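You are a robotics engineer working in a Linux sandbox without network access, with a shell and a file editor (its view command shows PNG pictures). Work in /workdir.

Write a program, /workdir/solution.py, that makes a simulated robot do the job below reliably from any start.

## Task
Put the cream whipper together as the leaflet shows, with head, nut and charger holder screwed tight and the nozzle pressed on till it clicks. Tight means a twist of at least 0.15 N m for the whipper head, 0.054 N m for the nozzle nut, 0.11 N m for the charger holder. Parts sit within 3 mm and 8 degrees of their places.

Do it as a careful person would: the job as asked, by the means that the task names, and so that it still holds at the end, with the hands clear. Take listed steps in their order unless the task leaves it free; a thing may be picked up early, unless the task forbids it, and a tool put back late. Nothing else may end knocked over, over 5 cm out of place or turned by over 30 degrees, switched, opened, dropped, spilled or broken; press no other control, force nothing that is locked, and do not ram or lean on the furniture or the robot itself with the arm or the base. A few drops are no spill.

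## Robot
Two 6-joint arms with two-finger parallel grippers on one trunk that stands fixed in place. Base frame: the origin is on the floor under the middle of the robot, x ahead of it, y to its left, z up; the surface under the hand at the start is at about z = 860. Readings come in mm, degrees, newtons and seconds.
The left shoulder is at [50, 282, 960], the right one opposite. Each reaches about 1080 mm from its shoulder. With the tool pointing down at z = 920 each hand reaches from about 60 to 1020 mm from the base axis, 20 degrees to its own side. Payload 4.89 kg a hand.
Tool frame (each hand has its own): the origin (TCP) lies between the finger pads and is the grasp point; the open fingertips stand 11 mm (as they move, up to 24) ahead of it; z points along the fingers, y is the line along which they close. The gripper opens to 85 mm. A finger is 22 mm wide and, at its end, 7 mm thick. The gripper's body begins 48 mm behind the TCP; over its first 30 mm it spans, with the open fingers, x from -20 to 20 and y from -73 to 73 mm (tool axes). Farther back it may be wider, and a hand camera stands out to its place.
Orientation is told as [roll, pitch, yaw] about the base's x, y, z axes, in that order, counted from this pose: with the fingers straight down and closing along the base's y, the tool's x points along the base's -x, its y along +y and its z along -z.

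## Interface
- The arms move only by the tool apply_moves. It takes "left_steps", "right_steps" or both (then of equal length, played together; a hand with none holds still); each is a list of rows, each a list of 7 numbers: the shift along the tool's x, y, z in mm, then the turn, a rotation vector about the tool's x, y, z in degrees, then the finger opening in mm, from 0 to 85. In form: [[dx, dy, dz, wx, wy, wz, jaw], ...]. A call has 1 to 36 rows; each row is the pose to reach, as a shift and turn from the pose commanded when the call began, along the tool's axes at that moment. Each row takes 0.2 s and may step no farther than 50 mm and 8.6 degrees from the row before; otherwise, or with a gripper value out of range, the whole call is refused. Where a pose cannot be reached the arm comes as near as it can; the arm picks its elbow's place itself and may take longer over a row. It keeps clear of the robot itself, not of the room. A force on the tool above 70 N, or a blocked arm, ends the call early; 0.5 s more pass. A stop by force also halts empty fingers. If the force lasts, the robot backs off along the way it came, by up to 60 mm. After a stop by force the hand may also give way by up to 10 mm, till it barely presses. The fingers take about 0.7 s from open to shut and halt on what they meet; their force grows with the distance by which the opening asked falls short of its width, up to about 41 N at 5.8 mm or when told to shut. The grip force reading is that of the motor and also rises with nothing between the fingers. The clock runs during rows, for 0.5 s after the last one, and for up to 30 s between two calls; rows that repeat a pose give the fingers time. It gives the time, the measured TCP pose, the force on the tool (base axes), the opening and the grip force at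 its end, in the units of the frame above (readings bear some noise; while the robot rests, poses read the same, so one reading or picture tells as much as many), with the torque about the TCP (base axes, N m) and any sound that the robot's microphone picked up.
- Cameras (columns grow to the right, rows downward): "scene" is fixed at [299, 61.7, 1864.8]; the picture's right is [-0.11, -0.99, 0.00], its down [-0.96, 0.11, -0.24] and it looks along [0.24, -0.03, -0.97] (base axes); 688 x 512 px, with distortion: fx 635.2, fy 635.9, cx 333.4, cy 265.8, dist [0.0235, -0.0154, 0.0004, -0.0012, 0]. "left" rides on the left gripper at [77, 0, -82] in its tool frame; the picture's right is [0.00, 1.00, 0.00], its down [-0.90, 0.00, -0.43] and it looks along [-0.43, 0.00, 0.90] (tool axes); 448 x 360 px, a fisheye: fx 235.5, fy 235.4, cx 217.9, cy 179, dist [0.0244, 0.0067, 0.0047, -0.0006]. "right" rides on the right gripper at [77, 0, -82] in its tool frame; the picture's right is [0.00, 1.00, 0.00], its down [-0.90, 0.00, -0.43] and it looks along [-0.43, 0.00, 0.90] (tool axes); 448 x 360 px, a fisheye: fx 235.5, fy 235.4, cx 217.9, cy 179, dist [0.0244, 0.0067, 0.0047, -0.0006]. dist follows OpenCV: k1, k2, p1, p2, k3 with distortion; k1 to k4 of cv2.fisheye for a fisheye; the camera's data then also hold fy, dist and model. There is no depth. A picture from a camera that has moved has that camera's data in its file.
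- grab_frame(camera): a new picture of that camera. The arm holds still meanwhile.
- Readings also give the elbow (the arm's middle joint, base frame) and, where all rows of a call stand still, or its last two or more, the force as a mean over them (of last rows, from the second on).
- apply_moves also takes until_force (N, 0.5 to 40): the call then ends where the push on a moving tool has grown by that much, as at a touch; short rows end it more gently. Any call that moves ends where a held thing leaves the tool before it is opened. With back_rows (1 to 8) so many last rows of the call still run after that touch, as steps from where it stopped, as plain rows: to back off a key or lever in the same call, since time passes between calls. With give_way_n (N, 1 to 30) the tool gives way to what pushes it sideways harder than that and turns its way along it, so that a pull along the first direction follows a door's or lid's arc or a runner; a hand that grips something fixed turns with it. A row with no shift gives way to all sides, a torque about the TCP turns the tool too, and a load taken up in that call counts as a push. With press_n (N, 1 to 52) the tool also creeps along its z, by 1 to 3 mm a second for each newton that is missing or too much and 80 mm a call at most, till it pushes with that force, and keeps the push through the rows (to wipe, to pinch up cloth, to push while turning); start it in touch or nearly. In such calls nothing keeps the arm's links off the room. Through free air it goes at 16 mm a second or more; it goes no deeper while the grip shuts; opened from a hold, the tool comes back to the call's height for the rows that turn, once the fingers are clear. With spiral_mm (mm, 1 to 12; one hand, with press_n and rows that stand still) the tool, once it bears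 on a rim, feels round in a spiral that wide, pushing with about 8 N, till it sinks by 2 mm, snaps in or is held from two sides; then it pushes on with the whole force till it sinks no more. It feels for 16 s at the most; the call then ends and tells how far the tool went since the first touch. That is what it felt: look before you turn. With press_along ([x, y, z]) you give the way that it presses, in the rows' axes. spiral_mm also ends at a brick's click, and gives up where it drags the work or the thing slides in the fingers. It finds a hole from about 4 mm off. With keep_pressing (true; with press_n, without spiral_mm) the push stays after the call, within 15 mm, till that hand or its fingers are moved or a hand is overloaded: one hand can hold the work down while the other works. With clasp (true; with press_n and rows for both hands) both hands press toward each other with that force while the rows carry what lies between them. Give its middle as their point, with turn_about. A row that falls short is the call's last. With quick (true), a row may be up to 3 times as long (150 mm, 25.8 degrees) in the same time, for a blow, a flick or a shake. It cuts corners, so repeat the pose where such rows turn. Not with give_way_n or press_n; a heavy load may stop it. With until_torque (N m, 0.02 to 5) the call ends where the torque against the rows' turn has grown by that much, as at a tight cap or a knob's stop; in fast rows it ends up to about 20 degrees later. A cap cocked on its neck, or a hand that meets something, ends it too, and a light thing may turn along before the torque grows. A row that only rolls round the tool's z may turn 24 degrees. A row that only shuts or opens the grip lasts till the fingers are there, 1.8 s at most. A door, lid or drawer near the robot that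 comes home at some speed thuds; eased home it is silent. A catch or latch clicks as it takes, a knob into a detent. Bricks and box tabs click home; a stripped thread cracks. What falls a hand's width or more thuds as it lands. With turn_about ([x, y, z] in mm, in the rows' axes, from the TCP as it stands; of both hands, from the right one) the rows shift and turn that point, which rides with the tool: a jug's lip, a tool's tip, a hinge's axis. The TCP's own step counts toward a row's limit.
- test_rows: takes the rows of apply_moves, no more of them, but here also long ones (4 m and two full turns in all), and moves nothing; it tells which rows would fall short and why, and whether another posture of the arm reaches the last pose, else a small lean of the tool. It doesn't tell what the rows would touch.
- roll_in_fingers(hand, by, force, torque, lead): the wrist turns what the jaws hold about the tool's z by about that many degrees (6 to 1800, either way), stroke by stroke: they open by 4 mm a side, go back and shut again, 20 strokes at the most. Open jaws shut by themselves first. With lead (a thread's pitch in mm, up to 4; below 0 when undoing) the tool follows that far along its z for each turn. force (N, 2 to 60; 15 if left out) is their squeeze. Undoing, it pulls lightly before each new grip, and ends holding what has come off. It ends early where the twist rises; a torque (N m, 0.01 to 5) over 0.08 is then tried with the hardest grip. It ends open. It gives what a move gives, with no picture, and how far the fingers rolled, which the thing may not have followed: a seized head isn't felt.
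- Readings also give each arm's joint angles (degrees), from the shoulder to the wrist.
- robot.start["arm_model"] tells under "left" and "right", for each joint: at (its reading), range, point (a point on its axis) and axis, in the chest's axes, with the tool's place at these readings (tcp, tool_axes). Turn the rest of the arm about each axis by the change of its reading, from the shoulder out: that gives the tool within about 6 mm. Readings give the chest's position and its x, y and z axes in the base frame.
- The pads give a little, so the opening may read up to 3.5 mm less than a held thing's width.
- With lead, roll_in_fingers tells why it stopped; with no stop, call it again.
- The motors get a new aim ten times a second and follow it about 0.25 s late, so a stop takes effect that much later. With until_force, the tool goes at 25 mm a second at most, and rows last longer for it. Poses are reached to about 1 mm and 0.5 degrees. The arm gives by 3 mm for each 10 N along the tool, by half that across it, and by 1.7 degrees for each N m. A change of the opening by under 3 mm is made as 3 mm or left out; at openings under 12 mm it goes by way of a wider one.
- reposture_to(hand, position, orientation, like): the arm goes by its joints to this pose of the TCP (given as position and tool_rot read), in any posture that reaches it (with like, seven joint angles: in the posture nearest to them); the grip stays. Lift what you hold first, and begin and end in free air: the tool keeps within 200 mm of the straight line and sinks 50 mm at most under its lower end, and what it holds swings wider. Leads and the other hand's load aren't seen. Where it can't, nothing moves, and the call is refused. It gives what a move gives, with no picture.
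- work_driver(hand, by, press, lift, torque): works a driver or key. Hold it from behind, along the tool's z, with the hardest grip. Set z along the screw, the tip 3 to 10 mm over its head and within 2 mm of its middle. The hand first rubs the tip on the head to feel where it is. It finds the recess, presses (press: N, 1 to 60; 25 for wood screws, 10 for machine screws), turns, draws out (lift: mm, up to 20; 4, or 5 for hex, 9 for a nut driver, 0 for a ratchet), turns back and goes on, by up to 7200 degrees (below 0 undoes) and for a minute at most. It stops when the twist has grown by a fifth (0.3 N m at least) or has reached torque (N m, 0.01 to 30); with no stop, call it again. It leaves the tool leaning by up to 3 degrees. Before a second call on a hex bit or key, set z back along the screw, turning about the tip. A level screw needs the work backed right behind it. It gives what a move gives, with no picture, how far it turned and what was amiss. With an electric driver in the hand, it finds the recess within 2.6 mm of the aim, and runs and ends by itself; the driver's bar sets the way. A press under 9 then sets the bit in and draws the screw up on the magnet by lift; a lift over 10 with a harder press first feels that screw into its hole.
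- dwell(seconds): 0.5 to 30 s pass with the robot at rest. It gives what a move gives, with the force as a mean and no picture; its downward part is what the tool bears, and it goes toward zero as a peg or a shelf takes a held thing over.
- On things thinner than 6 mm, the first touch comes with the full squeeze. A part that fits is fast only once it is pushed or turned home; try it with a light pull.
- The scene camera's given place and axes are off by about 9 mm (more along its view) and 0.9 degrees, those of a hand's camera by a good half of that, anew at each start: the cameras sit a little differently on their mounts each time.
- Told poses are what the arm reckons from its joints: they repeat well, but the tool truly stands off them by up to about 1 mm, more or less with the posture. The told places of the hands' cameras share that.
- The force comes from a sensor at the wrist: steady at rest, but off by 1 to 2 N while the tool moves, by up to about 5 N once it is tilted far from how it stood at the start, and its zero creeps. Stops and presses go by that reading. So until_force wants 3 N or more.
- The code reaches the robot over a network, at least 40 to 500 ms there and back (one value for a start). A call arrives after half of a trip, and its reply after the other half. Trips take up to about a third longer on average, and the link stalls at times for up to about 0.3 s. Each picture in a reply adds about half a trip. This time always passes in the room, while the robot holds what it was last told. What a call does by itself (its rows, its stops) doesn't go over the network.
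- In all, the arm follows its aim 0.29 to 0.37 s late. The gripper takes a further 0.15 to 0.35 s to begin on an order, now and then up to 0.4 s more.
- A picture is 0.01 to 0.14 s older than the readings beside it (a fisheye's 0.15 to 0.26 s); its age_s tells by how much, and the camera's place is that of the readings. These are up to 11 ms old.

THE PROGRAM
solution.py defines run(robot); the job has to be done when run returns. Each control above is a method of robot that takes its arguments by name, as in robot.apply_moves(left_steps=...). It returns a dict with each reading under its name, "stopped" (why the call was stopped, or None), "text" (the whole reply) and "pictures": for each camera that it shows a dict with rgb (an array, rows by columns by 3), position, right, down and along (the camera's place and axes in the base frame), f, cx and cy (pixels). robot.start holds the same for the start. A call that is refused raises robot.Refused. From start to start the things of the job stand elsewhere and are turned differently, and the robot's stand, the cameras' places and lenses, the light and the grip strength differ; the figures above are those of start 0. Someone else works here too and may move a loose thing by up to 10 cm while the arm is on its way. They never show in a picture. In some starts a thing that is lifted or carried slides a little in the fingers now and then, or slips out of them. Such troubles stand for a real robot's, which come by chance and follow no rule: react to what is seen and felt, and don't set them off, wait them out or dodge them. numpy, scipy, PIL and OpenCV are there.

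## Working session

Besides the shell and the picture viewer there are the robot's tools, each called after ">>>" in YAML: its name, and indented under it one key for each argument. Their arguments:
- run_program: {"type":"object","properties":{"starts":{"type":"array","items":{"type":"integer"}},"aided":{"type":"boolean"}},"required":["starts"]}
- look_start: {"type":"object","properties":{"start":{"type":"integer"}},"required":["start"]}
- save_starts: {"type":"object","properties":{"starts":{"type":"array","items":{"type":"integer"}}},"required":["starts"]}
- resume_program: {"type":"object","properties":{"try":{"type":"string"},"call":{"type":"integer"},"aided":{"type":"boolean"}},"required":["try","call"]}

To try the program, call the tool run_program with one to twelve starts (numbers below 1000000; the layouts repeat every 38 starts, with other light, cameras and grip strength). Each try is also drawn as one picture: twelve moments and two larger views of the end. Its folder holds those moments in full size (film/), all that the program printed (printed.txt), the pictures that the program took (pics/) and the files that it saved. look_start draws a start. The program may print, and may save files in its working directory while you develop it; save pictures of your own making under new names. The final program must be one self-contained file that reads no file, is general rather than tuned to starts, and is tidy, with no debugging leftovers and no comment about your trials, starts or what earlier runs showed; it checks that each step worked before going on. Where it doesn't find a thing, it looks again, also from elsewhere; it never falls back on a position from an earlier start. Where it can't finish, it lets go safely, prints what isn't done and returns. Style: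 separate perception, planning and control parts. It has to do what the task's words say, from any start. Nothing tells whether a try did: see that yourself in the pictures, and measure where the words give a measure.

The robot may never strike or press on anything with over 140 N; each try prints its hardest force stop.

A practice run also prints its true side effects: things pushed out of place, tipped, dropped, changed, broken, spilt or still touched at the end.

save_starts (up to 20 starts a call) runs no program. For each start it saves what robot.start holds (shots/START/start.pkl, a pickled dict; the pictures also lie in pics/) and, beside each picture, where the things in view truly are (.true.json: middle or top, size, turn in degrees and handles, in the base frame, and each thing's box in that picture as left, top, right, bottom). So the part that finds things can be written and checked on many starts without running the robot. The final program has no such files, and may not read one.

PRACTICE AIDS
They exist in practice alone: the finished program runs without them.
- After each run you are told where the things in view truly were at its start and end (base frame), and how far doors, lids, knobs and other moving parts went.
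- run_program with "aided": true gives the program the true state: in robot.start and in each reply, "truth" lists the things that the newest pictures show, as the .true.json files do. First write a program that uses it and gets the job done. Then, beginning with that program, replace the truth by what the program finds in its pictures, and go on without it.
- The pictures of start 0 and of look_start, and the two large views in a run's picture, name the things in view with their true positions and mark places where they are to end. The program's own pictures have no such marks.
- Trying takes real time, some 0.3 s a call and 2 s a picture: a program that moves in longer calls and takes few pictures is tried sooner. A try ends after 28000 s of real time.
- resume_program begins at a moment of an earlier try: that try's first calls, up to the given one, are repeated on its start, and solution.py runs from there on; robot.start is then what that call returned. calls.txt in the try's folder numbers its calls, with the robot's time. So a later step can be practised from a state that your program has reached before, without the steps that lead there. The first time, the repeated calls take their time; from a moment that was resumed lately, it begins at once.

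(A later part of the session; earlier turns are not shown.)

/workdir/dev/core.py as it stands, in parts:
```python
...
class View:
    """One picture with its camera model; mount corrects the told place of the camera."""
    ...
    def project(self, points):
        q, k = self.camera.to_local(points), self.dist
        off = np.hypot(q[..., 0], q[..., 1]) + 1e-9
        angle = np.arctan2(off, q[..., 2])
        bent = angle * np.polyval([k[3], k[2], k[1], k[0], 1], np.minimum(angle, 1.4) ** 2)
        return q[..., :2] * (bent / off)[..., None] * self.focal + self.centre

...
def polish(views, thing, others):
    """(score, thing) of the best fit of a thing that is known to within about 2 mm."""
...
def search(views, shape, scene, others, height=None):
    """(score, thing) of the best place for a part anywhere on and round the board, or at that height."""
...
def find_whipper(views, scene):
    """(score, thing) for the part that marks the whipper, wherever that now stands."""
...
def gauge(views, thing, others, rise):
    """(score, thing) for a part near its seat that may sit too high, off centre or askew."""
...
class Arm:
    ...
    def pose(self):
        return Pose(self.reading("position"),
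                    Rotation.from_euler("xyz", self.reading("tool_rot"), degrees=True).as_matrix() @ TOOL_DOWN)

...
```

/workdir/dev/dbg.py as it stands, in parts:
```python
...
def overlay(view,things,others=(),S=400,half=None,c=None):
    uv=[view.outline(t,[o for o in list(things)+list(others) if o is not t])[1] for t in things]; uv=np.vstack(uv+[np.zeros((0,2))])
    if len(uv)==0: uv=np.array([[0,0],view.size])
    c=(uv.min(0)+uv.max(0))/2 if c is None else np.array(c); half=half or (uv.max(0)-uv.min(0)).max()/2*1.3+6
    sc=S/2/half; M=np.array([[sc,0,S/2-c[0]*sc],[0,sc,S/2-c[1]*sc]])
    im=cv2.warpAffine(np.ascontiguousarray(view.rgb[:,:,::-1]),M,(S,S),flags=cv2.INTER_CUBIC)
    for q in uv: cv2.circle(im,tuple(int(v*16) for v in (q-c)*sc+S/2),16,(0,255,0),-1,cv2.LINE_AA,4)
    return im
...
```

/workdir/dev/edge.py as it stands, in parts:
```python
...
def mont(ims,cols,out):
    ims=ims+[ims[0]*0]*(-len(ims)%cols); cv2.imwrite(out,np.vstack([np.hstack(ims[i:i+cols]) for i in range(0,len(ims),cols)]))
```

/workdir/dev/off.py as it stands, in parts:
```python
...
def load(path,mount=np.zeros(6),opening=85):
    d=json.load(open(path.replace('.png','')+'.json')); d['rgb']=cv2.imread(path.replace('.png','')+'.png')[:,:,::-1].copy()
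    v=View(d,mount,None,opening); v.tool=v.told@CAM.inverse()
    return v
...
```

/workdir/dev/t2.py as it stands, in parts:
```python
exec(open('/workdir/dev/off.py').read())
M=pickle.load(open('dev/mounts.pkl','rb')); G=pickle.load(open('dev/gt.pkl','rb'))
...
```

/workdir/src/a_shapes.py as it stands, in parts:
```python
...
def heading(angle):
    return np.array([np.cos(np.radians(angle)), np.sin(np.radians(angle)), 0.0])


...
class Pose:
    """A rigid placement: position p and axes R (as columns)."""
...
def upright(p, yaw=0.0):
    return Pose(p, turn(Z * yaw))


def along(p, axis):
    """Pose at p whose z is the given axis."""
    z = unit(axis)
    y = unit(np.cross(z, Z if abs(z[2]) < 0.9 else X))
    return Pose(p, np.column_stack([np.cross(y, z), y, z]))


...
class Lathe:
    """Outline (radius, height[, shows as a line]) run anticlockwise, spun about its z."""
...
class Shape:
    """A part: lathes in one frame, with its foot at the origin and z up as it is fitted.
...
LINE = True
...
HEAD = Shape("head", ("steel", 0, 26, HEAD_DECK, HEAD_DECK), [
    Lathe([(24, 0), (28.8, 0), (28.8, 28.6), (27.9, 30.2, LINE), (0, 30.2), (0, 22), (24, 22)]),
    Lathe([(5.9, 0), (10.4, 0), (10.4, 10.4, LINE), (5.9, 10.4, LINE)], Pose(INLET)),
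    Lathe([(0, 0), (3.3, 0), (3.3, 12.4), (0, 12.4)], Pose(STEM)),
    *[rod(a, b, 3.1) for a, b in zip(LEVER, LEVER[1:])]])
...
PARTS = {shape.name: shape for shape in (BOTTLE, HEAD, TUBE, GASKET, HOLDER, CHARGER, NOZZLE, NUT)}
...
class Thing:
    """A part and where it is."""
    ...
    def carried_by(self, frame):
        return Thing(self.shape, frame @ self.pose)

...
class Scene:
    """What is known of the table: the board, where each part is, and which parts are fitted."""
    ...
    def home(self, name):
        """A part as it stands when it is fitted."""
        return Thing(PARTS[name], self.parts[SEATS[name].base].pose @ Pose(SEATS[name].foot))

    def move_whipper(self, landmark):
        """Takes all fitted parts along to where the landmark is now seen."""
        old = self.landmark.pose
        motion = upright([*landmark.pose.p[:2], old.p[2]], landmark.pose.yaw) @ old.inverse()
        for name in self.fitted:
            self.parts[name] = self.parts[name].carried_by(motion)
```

```bash
cd /workdir && sed -n '/> fit head/,/> secure head/p' runs/028_start40/log.txt | cut -c1-200 | grep -v "mv . 1 \[\|plan_hand\|recogn" ; echo; sed -n '/> fit nut/,/> insert nut/p' runs/028_start40/log.txt | cut -c1-180 | head -32; echo; sed -n '/> fit holder/,$p' runs/028_start41/log.txt | cut -c1-180 | head -36
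```

```text
[100 218] > fit head
[100 218] > fetch head
[105 231] > take head
[108 242]   mv l 13 until_for=6 [633.4, 314.6, 899.0] 0.0 F [-0.2, 0.3, 0.4] Tz 0.02 w 73.2 
[109 242] track [109] 0.55 head [633.9 314.8 872. ] yaw-80 tilt0.0 | true d[-0.2  1.2] z[872.0, 916.0] tilt0 (0.1s)
[111 246] > insert head
[115 256] find_whipper [113, 115] 0.88 gasket [ 502.9  137.9 1008.6] yaw15 tilt0.0 | true d[ 0.9 -0.1] z[1009.0, 1013.0] tilt0 (0.0s)
[115 256] check_hold [113, 115] 0.54 head load[-0.4 -0.  27. ] d[ 0.4  0.  -0. ] tilt[0.  0.4 0. ] || head [ 525.8  177.2 1035.5] yaw-27 tilt0.1 | true d[0.5 0.3] z[1035.0, 1080.0] tilt0 (0.1s)
[115 256] plan_insertion [ 503.2  137.8 1024. ] yaw148 ax[ 0. -0. -1.] (0.1s)
[117 263]   mv l 20 until_for=3.0 [503.3, 138.1, 1039.7] 147.5 F [-0.2, 0.0, 1.0] Tz 0.01 w 57.6 stopped in row 11 (left hand): the force on t
[117 263] !! in insert the head does not go onto its seat
[117 263] > free_hand
[118 265] > set_down
[121 275]   mv l 16 until_for=3.0 [633.8, 315.2, 899.1] -0.3 F [0.4, -0.2, 1.2] Tz 0.02 w 57.6 stopped in row 13 (left hand): the force on t
[130 291] find_whipper [128, 130] 0.28 head [632.2 163.4 997. ] yaw-105 tilt0.0 | true d[  -2.1 -154.7] z[872.0, 916.0] tilt0 (1.2s)
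[130 291] > fetch head
[135 305] > take head
[138 313]   mv l 13 until_for=6 [634.3, 314.8, 899.7] -0.3 F [-0.2, 0.1, 0.7] Tz 0.0 w 72.0 
[139 313] track [139] 0.55 head [634.2 315.  872. ] yaw-80 tilt0.0 | true d[0.1 0.4] z[872.0, 916.0] tilt0 (0.1s)
[141 317] > insert head
[145 327] find_whipper [143, 145] 0.88 gasket [ 503.   137.7 1008.6] yaw15 tilt0.0 | true d[ 1.  -0.3] z[1009.0, 1013.0] tilt0 (0.0s)
[145 327] check_hold [143, 145] 0.54 head load[ 0.4 -0.  27.9] d[ 0.1 -0.   0.4] tilt[ 0.   0.4 -0. ] || head [ 525.3  177.3 1035.6] yaw-28 tilt0.1 | true d[1.  0.4] z[1036.0, 1080.0] tilt0 (0.2s)
[145 327] plan_insertion [ 502.7  138.  1024.9] yaw148 ax[-0. -0. -1.] (0.1s)
[147 335]   mv l 20 until_for=3.0 [502.8, 138.1, 1040.3] 147.6 F [0.2, -0.2, 0.6] Tz 0.01 w 57.6 stopped in row 12 (left hand): the force on t
[147 335] !! in insert the head does not go onto its seat
[147 335] > free_hand
[148 337] > set_down
[151 347]   mv l 16 until_for=3.0 [634.2, 315.7, 899.9] 0.0 F [-0.7, 0.0, 0.9] Tz 0.01 w 57.6 stopped in row 13 (left hand): the force on t
[159 362] find_whipper [157, 159] 0.28 head [633.2 162.3 997. ] yaw-105 tilt0.0 | true d[  -1.  -155.7] z[872.0, 916.0] tilt0 (1.2s)
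[159 362] > fetch head
[164 376] > take head
[167 384]   mv l 13 until_for=6 [634.5, 315.5, 899.1] -0.1 F [0.2, 0.0, 0.3] Tz 0.01 w 72.0 
[168 384] track [168] 0.54 head [634.  315.7 872. ] yaw-80 tilt0.0 | true d[-0.1  1.1] z[872.0, 916.0] tilt0 (0.1s)
[170 388] > insert head
[174 398] find_whipper [172, 174] 0.88 gasket [ 502.9  137.8 1008.6] yaw15 tilt0.0 | true d[ 0.9 -0.2] z[1009.0, 1013.0] tilt0 (0.0s)
[174 398] check_hold [172, 174] 0.54 head load[ 0.3 -0.  27.1] d[0.6 0.  0. ] tilt[-0.   0.5  0. ] || head [ 525.5  176.9 1035.4] yaw-27 tilt0.1 | true d[1.1 1. ] z[1035.0, 1080.0] tilt0 (0.1s)
[174 398] plan_insertion [ 502.6  138.1 1024.1] yaw147 ax[ 0. -0. -1.] (0.1s)
[176 405]   mv l 20 until_for=3.0 [502.6, 138.1, 1040.1] 146.6 F [-0.3, 0.4, 0.7] Tz 0.01 w 57.6 stopped in row 11 (left hand): the force on t
[176 405] !! in insert the head does not go onto its seat
[176 405] > free_hand
[177 407] > set_down
[179 416]   mv l 16 until_for=3.0 [634.2, 315.9, 899.4] 0.3 F [0.1, -0.2, 0.3] Tz 0.01 w 57.6 stopped in row 13 (left hand): the force on t
[188 432] find_whipper [186, 188] 0.27 head [603.5   6.7 997. ] yaw133 tilt0.0 | true d[ -44.4 -315.7] z[872.0, 916.0] tilt0 (1.0s)
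[188 432] > fetch head
[193 446] > take head
[196 454]   mv l 13 until_for=6 [633.9, 315.5, 899.5] 0.1 F [-0.2, 0.5, 0.4] Tz 0.0 w 72.0 
[197 454] track [197] 0.60 head [634.3 315.8 872. ] yaw-82 tilt0.0 | true d[ 0.2 -0.1] z[872.0, 916.0] tilt0 (0.1s)
[199 458] > insert head
[203 468] find_whipper [201, 203] 0.89 gasket [ 502.9  137.6 1008.6] yaw15 tilt0.0 | true d[-0.1 -0.4] z[1009.0, 1013.0] tilt0 (0.0s)
[203 468] check_hold [201, 203] 0.56 head load[ 0.3 -0.  27.6] d[-0.3  0.   0.6] tilt[-0.   0.4  0. ] || head [ 525.4  175.7 1035.8] yaw-20 tilt0.1 | true d[0.1 0.2] z[1036.0, 1080.0] tilt0 (0.1s)
[203 468] plan_insertion [ 502.7  137.8 1024.6] yaw150 ax[-0.  0. -1.] (0.1s)
[205 477]   mv l 20 until_for=3.0 [502.3, 137.5, 1032.1] 149.9 F [-0.3, 0.0, 0.1] Tz 0.01 w 57.2 stopped in row 18 (left hand): the force on t
[205 477] > secure head

[236 559] > fit nut
[236 559] > fetch nut
[236 559] plan_handling nut left merit -0.4 [641.8  33.1 902.8] yaw-114 ax[-0.01 -0.52 -0.85] -> [500.3 -82.8 895. ] yaw35 ax[-0.71 -0.5  -0.5 ] (0.2s)
[237 561]   mv l 1 [503.0, 137.5, 1075.7] -89.8 F [-0.3, 0.0, -0.1] Tz 0.02 w 59.6 
[243 574] recognise [239, 241, 243] 0.36 nut [639.6  17.6 872. ] yaw0 tilt0.0 | true d[-2.4 -4.4] z[868.0, 893.0] tilt90 (0.0s)
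[243 574] recognise [239, 241, 243] 0.49 nut [637.6  10.3 881.2] az72 | true d[-0.5 -0.1] z[868.0, 893.0] tilt90 (0.4s)
[243 574] plan_handling nut left merit -0.2 [641.3  33.3 902.8] yaw-114 ax[-0.01 -0.52 -0.85] -> [500.3 -82.8 895. ] yaw35 ax[-0.71 -0.5  -0.5 ] (0.1s)
[243 574] > take nut
[244 577]   mv l 1 [642.0, 22.1, 925.8] 89.9 F [-0.3, -0.3, -0.7] Tz 0.01 w 28.8 
[246 586]   mv l 7 until_for=6 [641.1, 33.6, 902.4] -114.0 F [-1.7, 0.8, 0.7] Tz 0.18 w 28.8 
[247 586] track [247] 0.33 nut [637.4  10.9 881.2] az73 | true d[-0.9  0.5] z[868.0, 893.0] tilt90 (0.0s)
[248 588]    TRUTH nozzle nut [642.0, 22.0, 881.0] -> [639.0, 11.0, 881.0] tilt 90
[248 588]   mv l 1 [641.9, 34.2, 905.9] -113.7 F [-1.2, 0.7, 1.8] Tz 0.16 w 0.0 stopped in row 1 (left hand): the held thing 
[248 588] !! in take the jaws did not close on the nut as they should
[248 588] !! in fetch the jaws did not close on the nut as they should
[248 588] > free_hand
[249 589]   mv l 1 [641.9, 34.2, 905.9] -113.7 F [-1.7, 0.6, 1.1] Tz 0.16 w 12.0 
[250 591] > fetch nut
[250 591] plan_handling nut left merit -0.2 [641.3  33.3 902.8] yaw-114 ax[-0.01 -0.52 -0.85] -> [500.3 -82.8 895. ] yaw35 ax[-0.71 -0.5  -0.5 ] (0.2s)
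[251 593]   mv l 1 [633.6, 36.8, 954.5] -113.7 F [-1.7, 1.0, 0.5] Tz 0.16 w 60.0 
[257 605] recognise [253, 255, 257] 0.22 nut [639.3  15.1 872. ] yaw0 tilt0.0 | true d[0.3 4.1] z[868.0, 893.0] tilt90 (0.1s)
[257 605] recognise [253, 255, 257] 0.53 nut [632.5   1.5 881.2] az57 | true d[0.1 0.8] z[868.0, 893.0] tilt90 (0.5s)
[257 605] plan_handling nut left merit 10.7 [639.2  12.  897.2] yaw57 ax[ 0.  0. -1.] -> [482.5 -95.4 897.2] yaw-0 ax[ 0.  0. -1.] (0.6s)
[257 605] > take nut
[258 609]   mv l 1 [641.6, 21.4, 925.4] 89.8 F [-0.6, -0.3, -0.6] Tz 0.02 w 29.2 
[260 614]   mv l 9 until_for=6 [639.1, 12.1, 897.1] 57.6 F [-0.4, -0.1, 0.2] Tz 0.02 w 29.2 
[261 614] track [261] 0.52 nut [632.3   1.1 881.2] az57 | true d[-0.   0.3] z[868.0, 893.0] tilt90 (0.0s)
[262 615]   mv l 1 [639.1, 12.2, 897.0] 57.6 F [-0.2, -0.1, 0.4] Tz 0.02 w 17.6 
[263 617] > set_down
[265 624]   mv l 16 until_for=3.0 [482.9, -95.4, 897.1] 0.0 F [-0.4, -0.5, -0.1] Tz 0.02 w 17.6 stopped in row 14 (left hand): the force on t
[267 627]   mv l 1 [482.9, -95.4, 897.1] 0.0 F [-0.3, -0.2, -0.2] Tz 0.03 w 29.2 
[268 629] plan_handling nut right merit 11.4 [493.4 -95.4 899.6] yaw180 ax[-0.5   0.   -0.87] -> [495.2 -82.5 895. ] yaw45 ax[-0.61 -0.61 -0.5 ] (0.2s)

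[298 641] > fit holder
[298 641] > fetch holder
[298 641] plan_handling holder right merit 10.2 [ 529.  -329.   903.5] yaw20 ax[ 0.32  0.12 -0.94] -> [ 385.6 -139.4  903.5] yaw-10 ax[ 0.34 -0.06 -0.94] (1.2s)
[299 644]   mv r 1 [537.7, 11.5, 1074.3] 89.9 F [-1.3, 0.2, -0.1] Tz 0.01 w 60.4 
[305 656] recognise [301, 303, 305] 0.15 holder [ 553. -314.  872.] yaw0 tilt0.0 | true d[1. 1.] z[866.0, 906.0] tilt89 (0.1s)
[305 656] recognise [301, 303, 305] 0.54 holder [ 589.3 -307.4  886.7] az-167 | true d[ 1.4 -1. ] z[866.0, 906.0] tilt89 (0.8s)
[305 656] plan_handling holder right merit 13.1 [ 537.5 -319.8  903.5] yaw13 ax[ 0.49  0.12 -0.87] -> [ 431.9 -140.6  925.2] yaw15 ax[-0.84 -0.22 -0.5 ] (0.1s)
[305 656] > take holder
[306 658]   mv r 1 [558.1, -319.0, 1011.1] -120.1 F [-1.2, 0.5, 0.1] Tz 0.03 w 40.4 
[308 666]   mv r 9 until_for=6 [537.8, -319.6, 903.1] 13.2 F [-3.7, -0.3, 1.5] Tz -0.02 w 40.4 
[309 666] track [309] 0.52 holder [ 585.2 -306.8  886.7] az-165 | true d[-2.5 -1.4] z[866.0, 906.0] tilt89 (0.0s)
[309 666] !! in take the holder has shifted
[309 666] !! in fetch the holder has shifted
[309 666] > free_hand
[310 668] > fetch holder
[310 668] plan_handling holder right merit 14.1 [ 545.3 -317.5  903.5] yaw15 ax[ 0.48  0.13 -0.87] -> [ 431.9 -140.6  913.2] yaw15 ax[-0.84 -0.22 -0.5 ] (0.2s)
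[311 669]   mv r 1 [537.7, -319.5, 953.8] 13.4 F [-2.6, -0.2, 1.5] Tz -0.03 w 60.4 
[317 682] recognise [313, 315, 317] 0.14 holder [ 550.8 -313.   872. ] yaw0 tilt0.0 | true d[-1.2  2. ] z[866.0, 906.0] tilt89 (0.0s)
[317 682] recognise [313, 315, 317] 0.54 holder [ 589.  -307.5  886.7] az-166 | true d[ 1.2 -1.2] z[866.0, 906.0] tilt89 (0.8s)
[317 682] plan_handling holder right merit 13.1 [ 537.3 -320.   903.5] yaw14 ax[ 0.49  0.12 -0.87] -> [ 431.9 -140.6  925.2] yaw15 ax[-0.84 -0.22 -0.5 ] (0.1s)
[317 682] > take holder
[318 685]   mv r 1 [549.1, -316.1, 1011.3] -119.8 F [-0.6, 0.7, -0.2] Tz 0.01 w 40.4 
[320 692]   mv r 9 until_for=6 [537.7, -320.2, 903.2] 13.8 F [-3.2, -0.4, 2.0] Tz 0.0 w 40.4 
[321 692] track [321] 0.55 holder [ 584.9 -306.3  886.7] az-164 | true d[-2.6 -1.2] z[866.0, 906.0] tilt89 (0.0s)
[321 692] !! in take the holder has shifted
[321 692] !! in fetch the holder has shifted
[321 692] > free_hand
[322 694] > fetch holder
[322 694] plan_handling holder right merit 14.1 [ 545.2 -317.4  903.5] yaw16 ax[ 0.48  0.13 -0.87] -> [ 431.9 -140.6  913.2] yaw15 ax[-0.84 -0.22 -0.5 ] (0.2s)
[323 696]   mv r 1 [537.5, -320.1, 953.5] 13.8 F [-2.8, -0.5, 1.0] Tz -0.01 w 60.4 
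[329 709] recognise [325, 327, 329] 0.14 holder [ 552.  -312.8  872. ] yaw0 tilt0.0 | true d[-0.   2.2] z[866.0, 906.0] tilt89 (0.1s)
[329 709] recognise [325, 327, 329] 0.55 holder [ 588.9 -307.3  886.7] az-166 | true d[ 1.1 -1.1] z[866.0, 906.0] tilt89 (0.9s)
[329 709] plan_handling holder right merit 13.1 [ 537.2 -320.   903.5] yaw14 ax[ 0.49  0.12 -0.87] -> [ 431.9 -140.6  925.2] yaw15 ax[-0.84 -0.22 -0.5 ] (0.2s)
[329 709] > take holder
[330 711]   mv r 1 [549.4, -316.4, 1011.2] -119.8 F [-1.3, 0.7, -0.2] Tz 0.02 w 40.4 
[332 719]   mv r 9 until_for=6 [537.6, -319.9, 904.2] 13.8 F [-3.3, -0.1, 1.0] Tz -0.03 w 40.4 
```

```bash
cd /workdir && cat > dev/rv.py <<'E'
exec(open('/workdir/dev/off.py').read())
def runviews(run):
    V=pickle.load(open(f'/workdir/runs/{run}/views.pkl','rb')); return {d['n']:d for d in V}
def getview(run,d):
    f=glob.glob(f"/workdir/runs/{run}/pics/*_{d['arm']}.png"); V=[x['n'] for x in runviews(run).values()]
    fs=sorted(x for x in glob.glob(f"/workdir/runs/{run}/pics/*.png") if not x.split('/')[-1].startswith('000'))
    p=fs[V.index(d['n'])]; assert d['arm'] in p
    pic=json.load(open(p[:-4]+'.json')); pic['rgb']=cv2.imread(p)[:,:,::-1].copy()
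    v=View(pic,d['mount'],Pose(*d['tool']),d['opening']); v.n=d['n']; return v
def getscene(d):
    s=Scene(Pose(*d['board'])); s.parts={k:Thing(PARTS[k],Pose(*p)) for k,p in d['parts'].items()}; s.fitted=list(d['fitted']); return s
def getload(d): return d['load'] and Thing(PARTS[d['load'][0]],Pose(*d['load'][1:]))
E
ls runs/028_start39/pics | head -8; grep -h -A1 "plan_insertion" runs/028_start*/log.txt | grep -v "^--" | python3 -c "
import sys,re
L=sys.stdin.read().split('\n')
for a,b in zip(L[::2],L[1::2]):
    z=float(re.findall(r'([\d.]+) *\] yaw',a)[0]); m=re.search(r', ([\d.]+)\] ',b); w=re.search(r' w ([\d.]+)',b)
    print(w and w.group(1),m and round(float(m.group(1))-z,1),end=' | ')
"; echo; grep -h check_hold runs/028_start*/log.txt | cut -d' ' -f6- | sed 's/|| [a-z]* \[[^]]*\]//' | sort -k2,2 | cut -c1-170
python3 - <<'E'
exec(open('/workdir/dev/rv.py').read())
ims=[]
for run,ns in (('028_start38',(247,249)),('028_start39',(246,248)),('028_start40',(384,386)),('028_start41',(226,228))):
    V=runviews(run)
    for n in ns:
        v=getview(run,V[n]); later=[d for k,d in V.items() if k>ns[1]][0]; s=getscene(later)
        nut=s.home('nut'); c=v.project(s.parts['head'].pose.p+Z*35)
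        ims.append(overlay(v,[],S=300,half=70,c=c))
mont(ims,4,'/tmp/a.png')
E
```

```text
000_left.json
000_left.png
000_right.json
000_right.png
000_scene.json
000_scene.png
001_left.json
001_left.png
28.3 6.5 | 9.6 9.4 | 58.0 7.2 | 18.7 10.9 | 16.4 7.1 | 17.7 0.0 | 28.3 29.6 | 28.0 7.2 | 9.6 9.1 | 57.2 11.2 | 17.6 11.0 | 28.4 6.6 | 10.4 9.3 | 57.6 15.7 | 57.6 15.4 | 57.6 16.0 | 57.2 7.5 | 17.6 8.2 | 16.0 7.4 | 17.6 0.1 | 28.8 29.6 | 28.0 6.9 | 10.4 8.5 | 57.6 7.4 | 18.4 8.0 | 16.0 7.7 | 17.2 -0.4 | 
0.57 charger load[ 0.4  0.1 61.6] d[-4.5  0.   8.4] tilt[-0.  -6.1  0. ]  yaw-90 tilt0.4 | true d[-0.4 -0.2] z[1063.0, 1128.0] tilt1 (0.0s)
0.63 charger load[ 0.1 -0.1 61.6] d[ 1.3 -0.  -0.8] tilt[ 0.   0.5 -0. ]  yaw-80 tilt0.2 | true d[0.2 0.1] z[1062.0, 1128.0] tilt0 (0.1s)
0.69 charger load[ 0.  -0.2 61.9] d[ 0.7 -0.  -1.5] tilt[ 0.   0.1 -0. ]  yaw-40 tilt0.4 | true d[0.5 0.2] z[1063.0, 1128.0] tilt0 (0.1s)
0.81 gasket load[ -0.2 -16.8  24.5] d[0.8 0.  0.3] tilt[-0.  -0.1 -0. ]  yaw-90 tilt0.2 | true d[ 0.3 -0.8] z[1040.0, 1044.0] tilt0 (0.0s)
0.83 gasket load[  0.  -16.8  24.7] d[ 0.8  0.  -1.1] tilt[-0.   1.2 -0. ]  yaw60 tilt0.1 | true d[-0.2  0.7] z[1040.0, 1044.0] tilt0 (0.1s)
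0.83 gasket load[  0.4 -16.8  24.7] d[-1.   0.   0.8] tilt[-0.  -1.5  0. ]  yaw-80 tilt0.3 | true d[-0.8  0.3] z[1040.0, 1045.0] tilt1 (0.1s)
0.83 gasket load[ -0.4 -16.8  24.6] d[ 0.3 -0.   0.4] tilt[ 0.  -1.7  0. ]  yaw-100 tilt0.2 | true d[-1.  -0.3] z[1040.0, 1044.0] tilt0 (0.1s)
0.45 head load[-0.   0.  27.4] d[ 0.6  0.  -0.9] tilt[0. 1. 0.]  yaw37 tilt0.1 | true d[-0.4 -0. ] z[1035.0, 1080.0] tilt0 (0.1s)
0.47 head load[-0.3 -0.  27.5] d[-0.3  0.   4. ] tilt[-0.  -0.3 -0. ]  yaw-9 tilt0.3 | true d[-0.5 -0.4] z[1030.0, 1078.0] tilt2 (0.1s)
0.48 head load[ 0.2 -0.  27.7] d[ 1.   0.  -1.7] tilt[ 0.  -0.1  0. ]  yaw114 tilt0.2 | true d[-0.1 -1. ] z[1035.0, 1080.0] tilt0 (0.2s)
0.54 head load[ 0.3 -0.  27.1] d[0.6 0.  0. ] tilt[-0.   0.5  0. ]  yaw-27 tilt0.1 | true d[1.1 1. ] z[1035.0, 1080.0] tilt0 (0.1s)
0.54 head load[ 0.4 -0.  27.9] d[ 0.1 -0.   0.4] tilt[ 0.   0.4 -0. ]  yaw-28 tilt0.1 | true d[1.  0.4] z[1036.0, 1080.0] tilt0 (0.2s)
0.54 head load[-0.4 -0.  27. ] d[ 0.4  0.  -0. ] tilt[0.  0.4 0. ]  yaw-27 tilt0.1 | true d[0.5 0.3] z[1035.0, 1080.0] tilt0 (0.1s)
0.56 head load[ 0.3 -0.  27.6] d[-0.3  0.   0.6] tilt[-0.   0.4  0. ]  yaw-20 tilt0.1 | true d[0.1 0.2] z[1036.0, 1080.0] tilt0 (0.1s)
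0.52 holder load[-0.1 -0.2 80.4] d[ 0.4  0.  -2. ] tilt[-0.   0.2 -0. ]  yaw80 tilt0.3 | true d[-0.7  0.1] z[1062.0, 1138.0] tilt0 (0.1s)
0.61 holder load[ 0.1  0.1 81. ] d[ 0.9 -0.  -2.7] tilt[ 0.  -0.1 -0. ]  yaw-60 tilt0.3 | true d[0.6 0.8] z[1063.0, 1138.0] tilt0 (0.1s)
0.56 nozzle load[ 0.  0. 38.] d[-4.7 -0.  11.8] tilt[ -0.  -14.2  -0. ]  yaw-50 tilt0.1 | true d[ 0.4 -0.6] z[1063.0, 1101.0] tilt0 (0.1s)
0.59 nozzle load[-0.1  0.  38.2] d[-1.8  0.   2.9] tilt[-0.  -5.4 -0. ]  yaw-90 tilt0.1 | true d[-0.6  0.1] z[1063.0, 1101.0] tilt0 (0.1s)
0.64 nozzle load[ 0.3 -0.  37.9] d[-7.3 -0.  12. ] tilt[ -0.  -20.7  -0. ]  yaw100 tilt0.3 | true d[0.5 0.3] z[1062.0, 1100.0] tilt0 (0.1s)
0.43 nut load[-0.4  0.  32. ] d[ 0.1 -0.   0.3] tilt[0.  3.2 0. ]  yaw100 tilt0.4 | true d[0.7 1.1] z[1063.0, 1088.0] tilt0 (0.0s)
0.44 nut load[ 0.6  0.  31.3] d[1.  0.  0.5] tilt[ 0.   2.9 -0. ]  yaw-80 tilt0.1 | true d[ 0.1 -1.1] z[1062.0, 1087.0] tilt1 (0.0s)
0.46 nut load[ 0.4 -0.  31.6] d[-0.1 -0.  -0.9] tilt[-0.   2.2  0. ]  yaw-60 tilt0.1 | true d[-0.3  0.6] z[1062.0, 1087.0] tilt0 (0.0s)
0.55 nut load[ 0.1  0.  31.8] d[ 0.3  0.  -0.1] tilt[-0.   3.1  0. ]  yaw-60 tilt0.1 | true d[ 0.1 -0.6] z[1063.0, 1088.0] tilt0 (0.0s)
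0.36 tube load[ 0.4 -0.1 68.8] d[-0.  -0.   0.1] tilt[ 0.  -0.1 -0. ]  yaw-70 tilt0.1 | true d[0.2 0.4] z[1030.0, 1082.0] tilt0 (0.1s)
0.44 tube load[-0.1  0.  68.8] d[ 1.1  0.  -2.5] tilt[ 0.   2.1 -0. ]  yaw-90 tilt0.2 | true d[-0.2  0.6] z[1029.0, 1082.0] tilt1 (0.1s)
0.48 tube load[ 0.2 -0.1 68.5] d[ 0.1 -0.  -0.6] tilt[ 0.  -0.4  0. ]  yaw-60 tilt0.2 | true d[-0.8 -0.3] z[1030.0, 1082.0] tilt1 (0.1s)
0.49 tube load[-0.2  0.2 68. ] d[ 0.5 -0.   0.5] tilt[-0.   0.6 -0. ]  yaw90 tilt0.0 | true d[-0.6  0.5] z[1030.0, 1082.0] tilt0 (0.1s)
```

View /tmp/a.png

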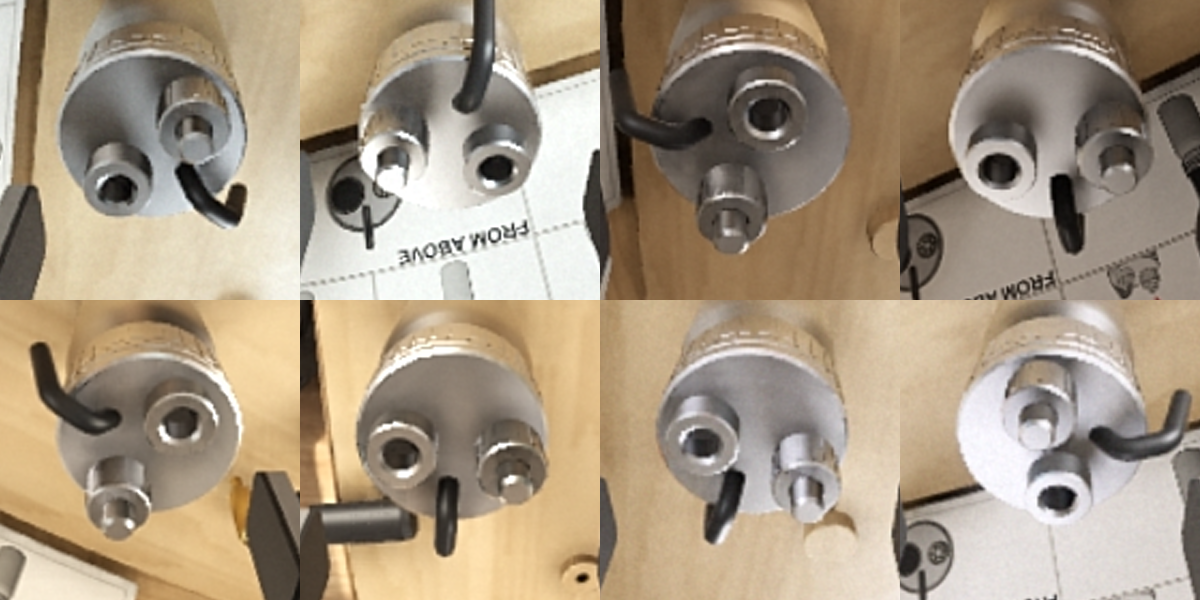

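```bash
cd /workdir && python3 - <<'E'
exec(open('/workdir/dev/rv.py').read())
ims=[]
for run in ('028_start38','028_start41'):
    V=runviews(run); done=set()
    for n,d in V.items():
        l=getload(d)
        if l and l.shape.name not in done:
            done.add(l.shape.name); v=getview(run,d)
            ims.append(overlay(v,[l.carried_by(v.tool)],S=320))
run='028_start39'
for n,d in runviews(run).items():
    l=getload(d)
    if l and l.shape is HEAD: v=getview(run,d); ims.append(overlay(v,[l.carried_by(v.tool)],S=320))
mont(ims,5,'/tmp/a.png')
E
```

```text
(no output)
```

View /tmp/a.png

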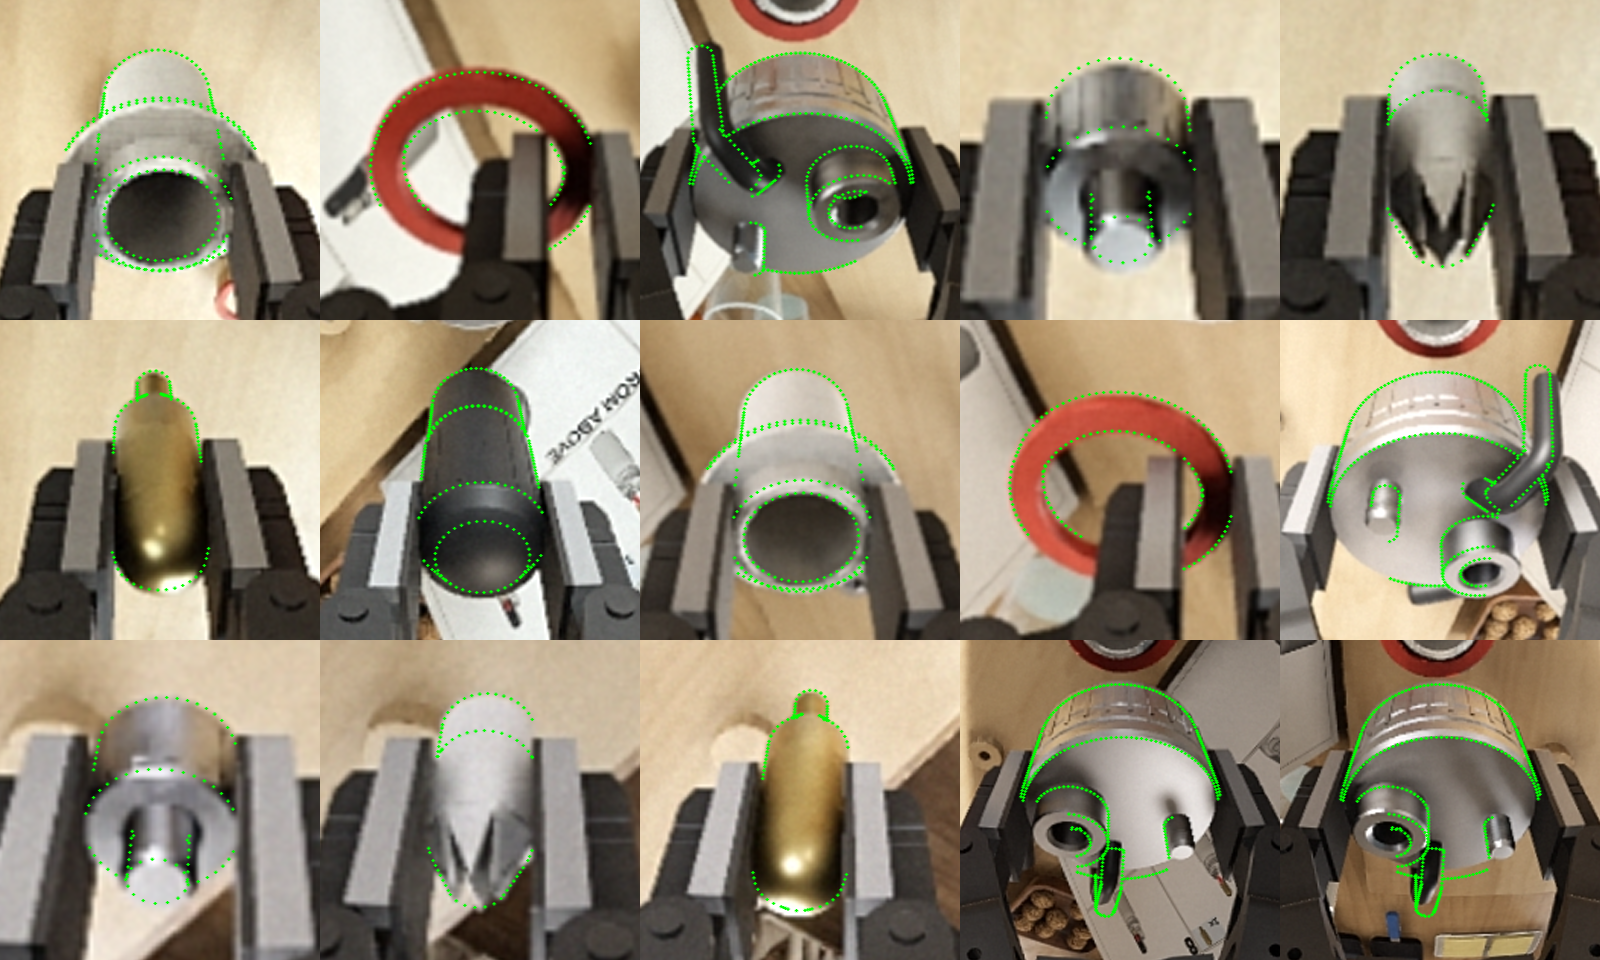

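```bash
cd /workdir && cat > /tmp/t.py <<'E'
exec(open('/workdir/dev/rv.py').read())
import re
sets=[]
for s in (38,39,40,41):
    run=f'028_start{s}'; V=runviews(run)
    for line in open(f'runs/{run}/log.txt'):
        m=re.search(r'(gauge|recognise) \[([\d, ]+)\] ([\d.]+) (nut|head) \[ *([-\d.]+) +([-\d.]+) +([-\d.]+) *\] (yaw|az)([-\d]+)',line)
        if m:
            ns=eval('['+m[2]+']'); views=[getview(run,V[n]) for n in ns]; sc=getscene(V[ns[-1]]); p=np.array([float(m[i]) for i in (5,6,7)])
            if m[1]=='gauge':
                _,h=find_whipper(views,sc); sc.move_whipper(h); sets.append((m[4]=='nut',views,sc))
            elif m[4]=='nut' and float(m[3])>.4: sets.append((None,views,upright(p) if m[8]=='yaw' else along(p,heading(float(m[9])))))
def mk(hole,R=9.2,H=15.5,r=3.4,T=24.5):
    mid=[(hole,H,LINE),(hole,H-3),(r,H-3)] if hole else [(r,H)]
    return Shape("nut",("steel",0,6,2,15),[Lathe([(4.2,0,LINE),(R,0,LINE),(R,H,LINE),*mid,(r,T,LINE),(0,T),(0,11),(4.2,11)])])
for kw in (dict(hole=0),dict(hole=5),dict(hole=5,R=9,H=16),dict(hole=5.3,R=9,H=16,T=25),dict(hole=4.8,R=9,H=16,T=25,r=3.2),dict(hole=5,R=9,H=16,T=25,r=3.5)):
    N=mk(**kw); out={True:[],False:[],None:[]}
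    for present,views,sc in sets:
        if present is None: out[None].append(round(polish(views,Thing(N,sc),[])[0],2)); continue
        home=Thing(N,sc.home('nut').pose); s,t=gauge(views,home,[sc.parts['head']],12.4)
        out[present].append(f"{s:.2f}/{t.pose.p[2]-home.pose.p[2]:.1f}")
    print(kw); [print('  ',k,*v) for k,v in out.items()]
E
python3 /tmp/t.py; grep -h "press_n=[23][68]" runs/028*/log.txt | cut -c1-140
```

```text
{'hole': 0}
   True 0.27/0.6 0.32/5.9 0.30/1.5 0.32/1.6 0.29/0.5 0.30/0.8 0.31/0.5 0.25/1.2 0.35/0.4 0.38/1.0
   False 0.20/-0.4 0.14/-0.6 0.17/0.7 0.32/2.9
   None 0.59 0.49 0.46 0.52 0.42 0.49 0.53 0.51 0.43 0.51 0.57
{'hole': 5}
   True 0.27/1.5 0.30/6.0 0.29/1.3 0.31/1.5 0.29/0.7 0.30/1.2 0.31/0.7 0.25/1.2 0.31/0.7 0.38/1.0
   False 0.18/0.0 0.12/9.4 0.16/0.6 0.30/6.2
   None 0.58 0.5 0.44 0.5 0.41 0.48 0.52 0.5 0.41 0.5 0.58
{'hole': 5, 'R': 9, 'H': 16}
   True 0.26/1.1 0.28/6.4 0.30/0.9 0.32/1.2 0.30/0.8 0.32/1.0 0.30/0.5 0.26/1.1 0.32/-0.2 0.38/0.5
   False 0.18/-0.2 0.13/9.0 0.17/0.3 0.30/4.9
   None 0.57 0.5 0.45 0.51 0.4 0.49 0.53 0.52 0.41 0.51 0.58
{'hole': 5.3, 'R': 9, 'H': 16, 'T': 25}
   True 0.26/1.1 0.28/6.2 0.31/0.8 0.32/1.1 0.31/0.8 0.32/1.0 0.31/1.1 0.27/1.0 0.31/-0.2 0.38/0.4
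   False 0.18/-0.4 0.13/9.1 0.16/0.4 0.30/4.9
   None 0.57 0.49 0.45 0.51 0.4 0.5 0.53 0.52 0.41 0.51 0.57
{'hole': 4.8, 'R': 9, 'H': 16, 'T': 25, 'r': 3.2}
   True 0.29/1.0 0.29/5.1 0.29/0.8 0.32/1.0 0.30/1.0 0.31/0.9 0.32/0.6 0.25/1.0 0.32/-0.0 0.39/0.4
   False 0.19/-0.2 0.13/10.2 0.17/-0.2 0.30/4.9
   None 0.56 0.49 0.45 0.51 0.41 0.49 0.52 0.51 0.4 0.51 0.58
{'hole': 5, 'R': 9, 'H': 16, 'T': 25, 'r': 3.5}
   True 0.28/1.0 0.28/6.1 0.29/0.7 0.32/1.2 0.30/0.7 0.31/1.0 0.31/0.4 0.26/1.0 0.32/-0.3 0.39/0.5
   False 0.18/0.0 0.13/10.3 0.17/0.3 0.30/4.7
   None 0.58 0.49 0.46 0.51 0.39 0.5 0.54 0.52 0.4 0.51 0.57
[285 665]   mv r 7 press_n=28 [645.8, -57.5, 1081.3] 15.1 F [-2.4, -2.0, 27.0] Tz 0.0 w 16.4  heard: snap
[425 993]   mv l 7 press_n=28 [517.0, 146.8, 1084.7] -25.4 F [-1.9, 1.3, 26.4] Tz 0.0 w 16.0 
[426 995]   mv l 7 press_n=36 [517.7, 146.4, 1077.6] -25.4 F [-2.2, 0.7, 32.5] Tz -0.04 w 16.0  heard: snap
[264 575]   mv r 7 press_n=28 [522.8, 19.1, 1085.2] 19.9 F [-3.1, -0.7, 26.5] Tz 0.01 w 16.0 
[265 577]   mv r 7 press_n=36 [523.1, 19.1, 1077.8] 19.9 F [-3.4, -1.8, 32.0] Tz -0.01 w 16.0  heard: snap
```

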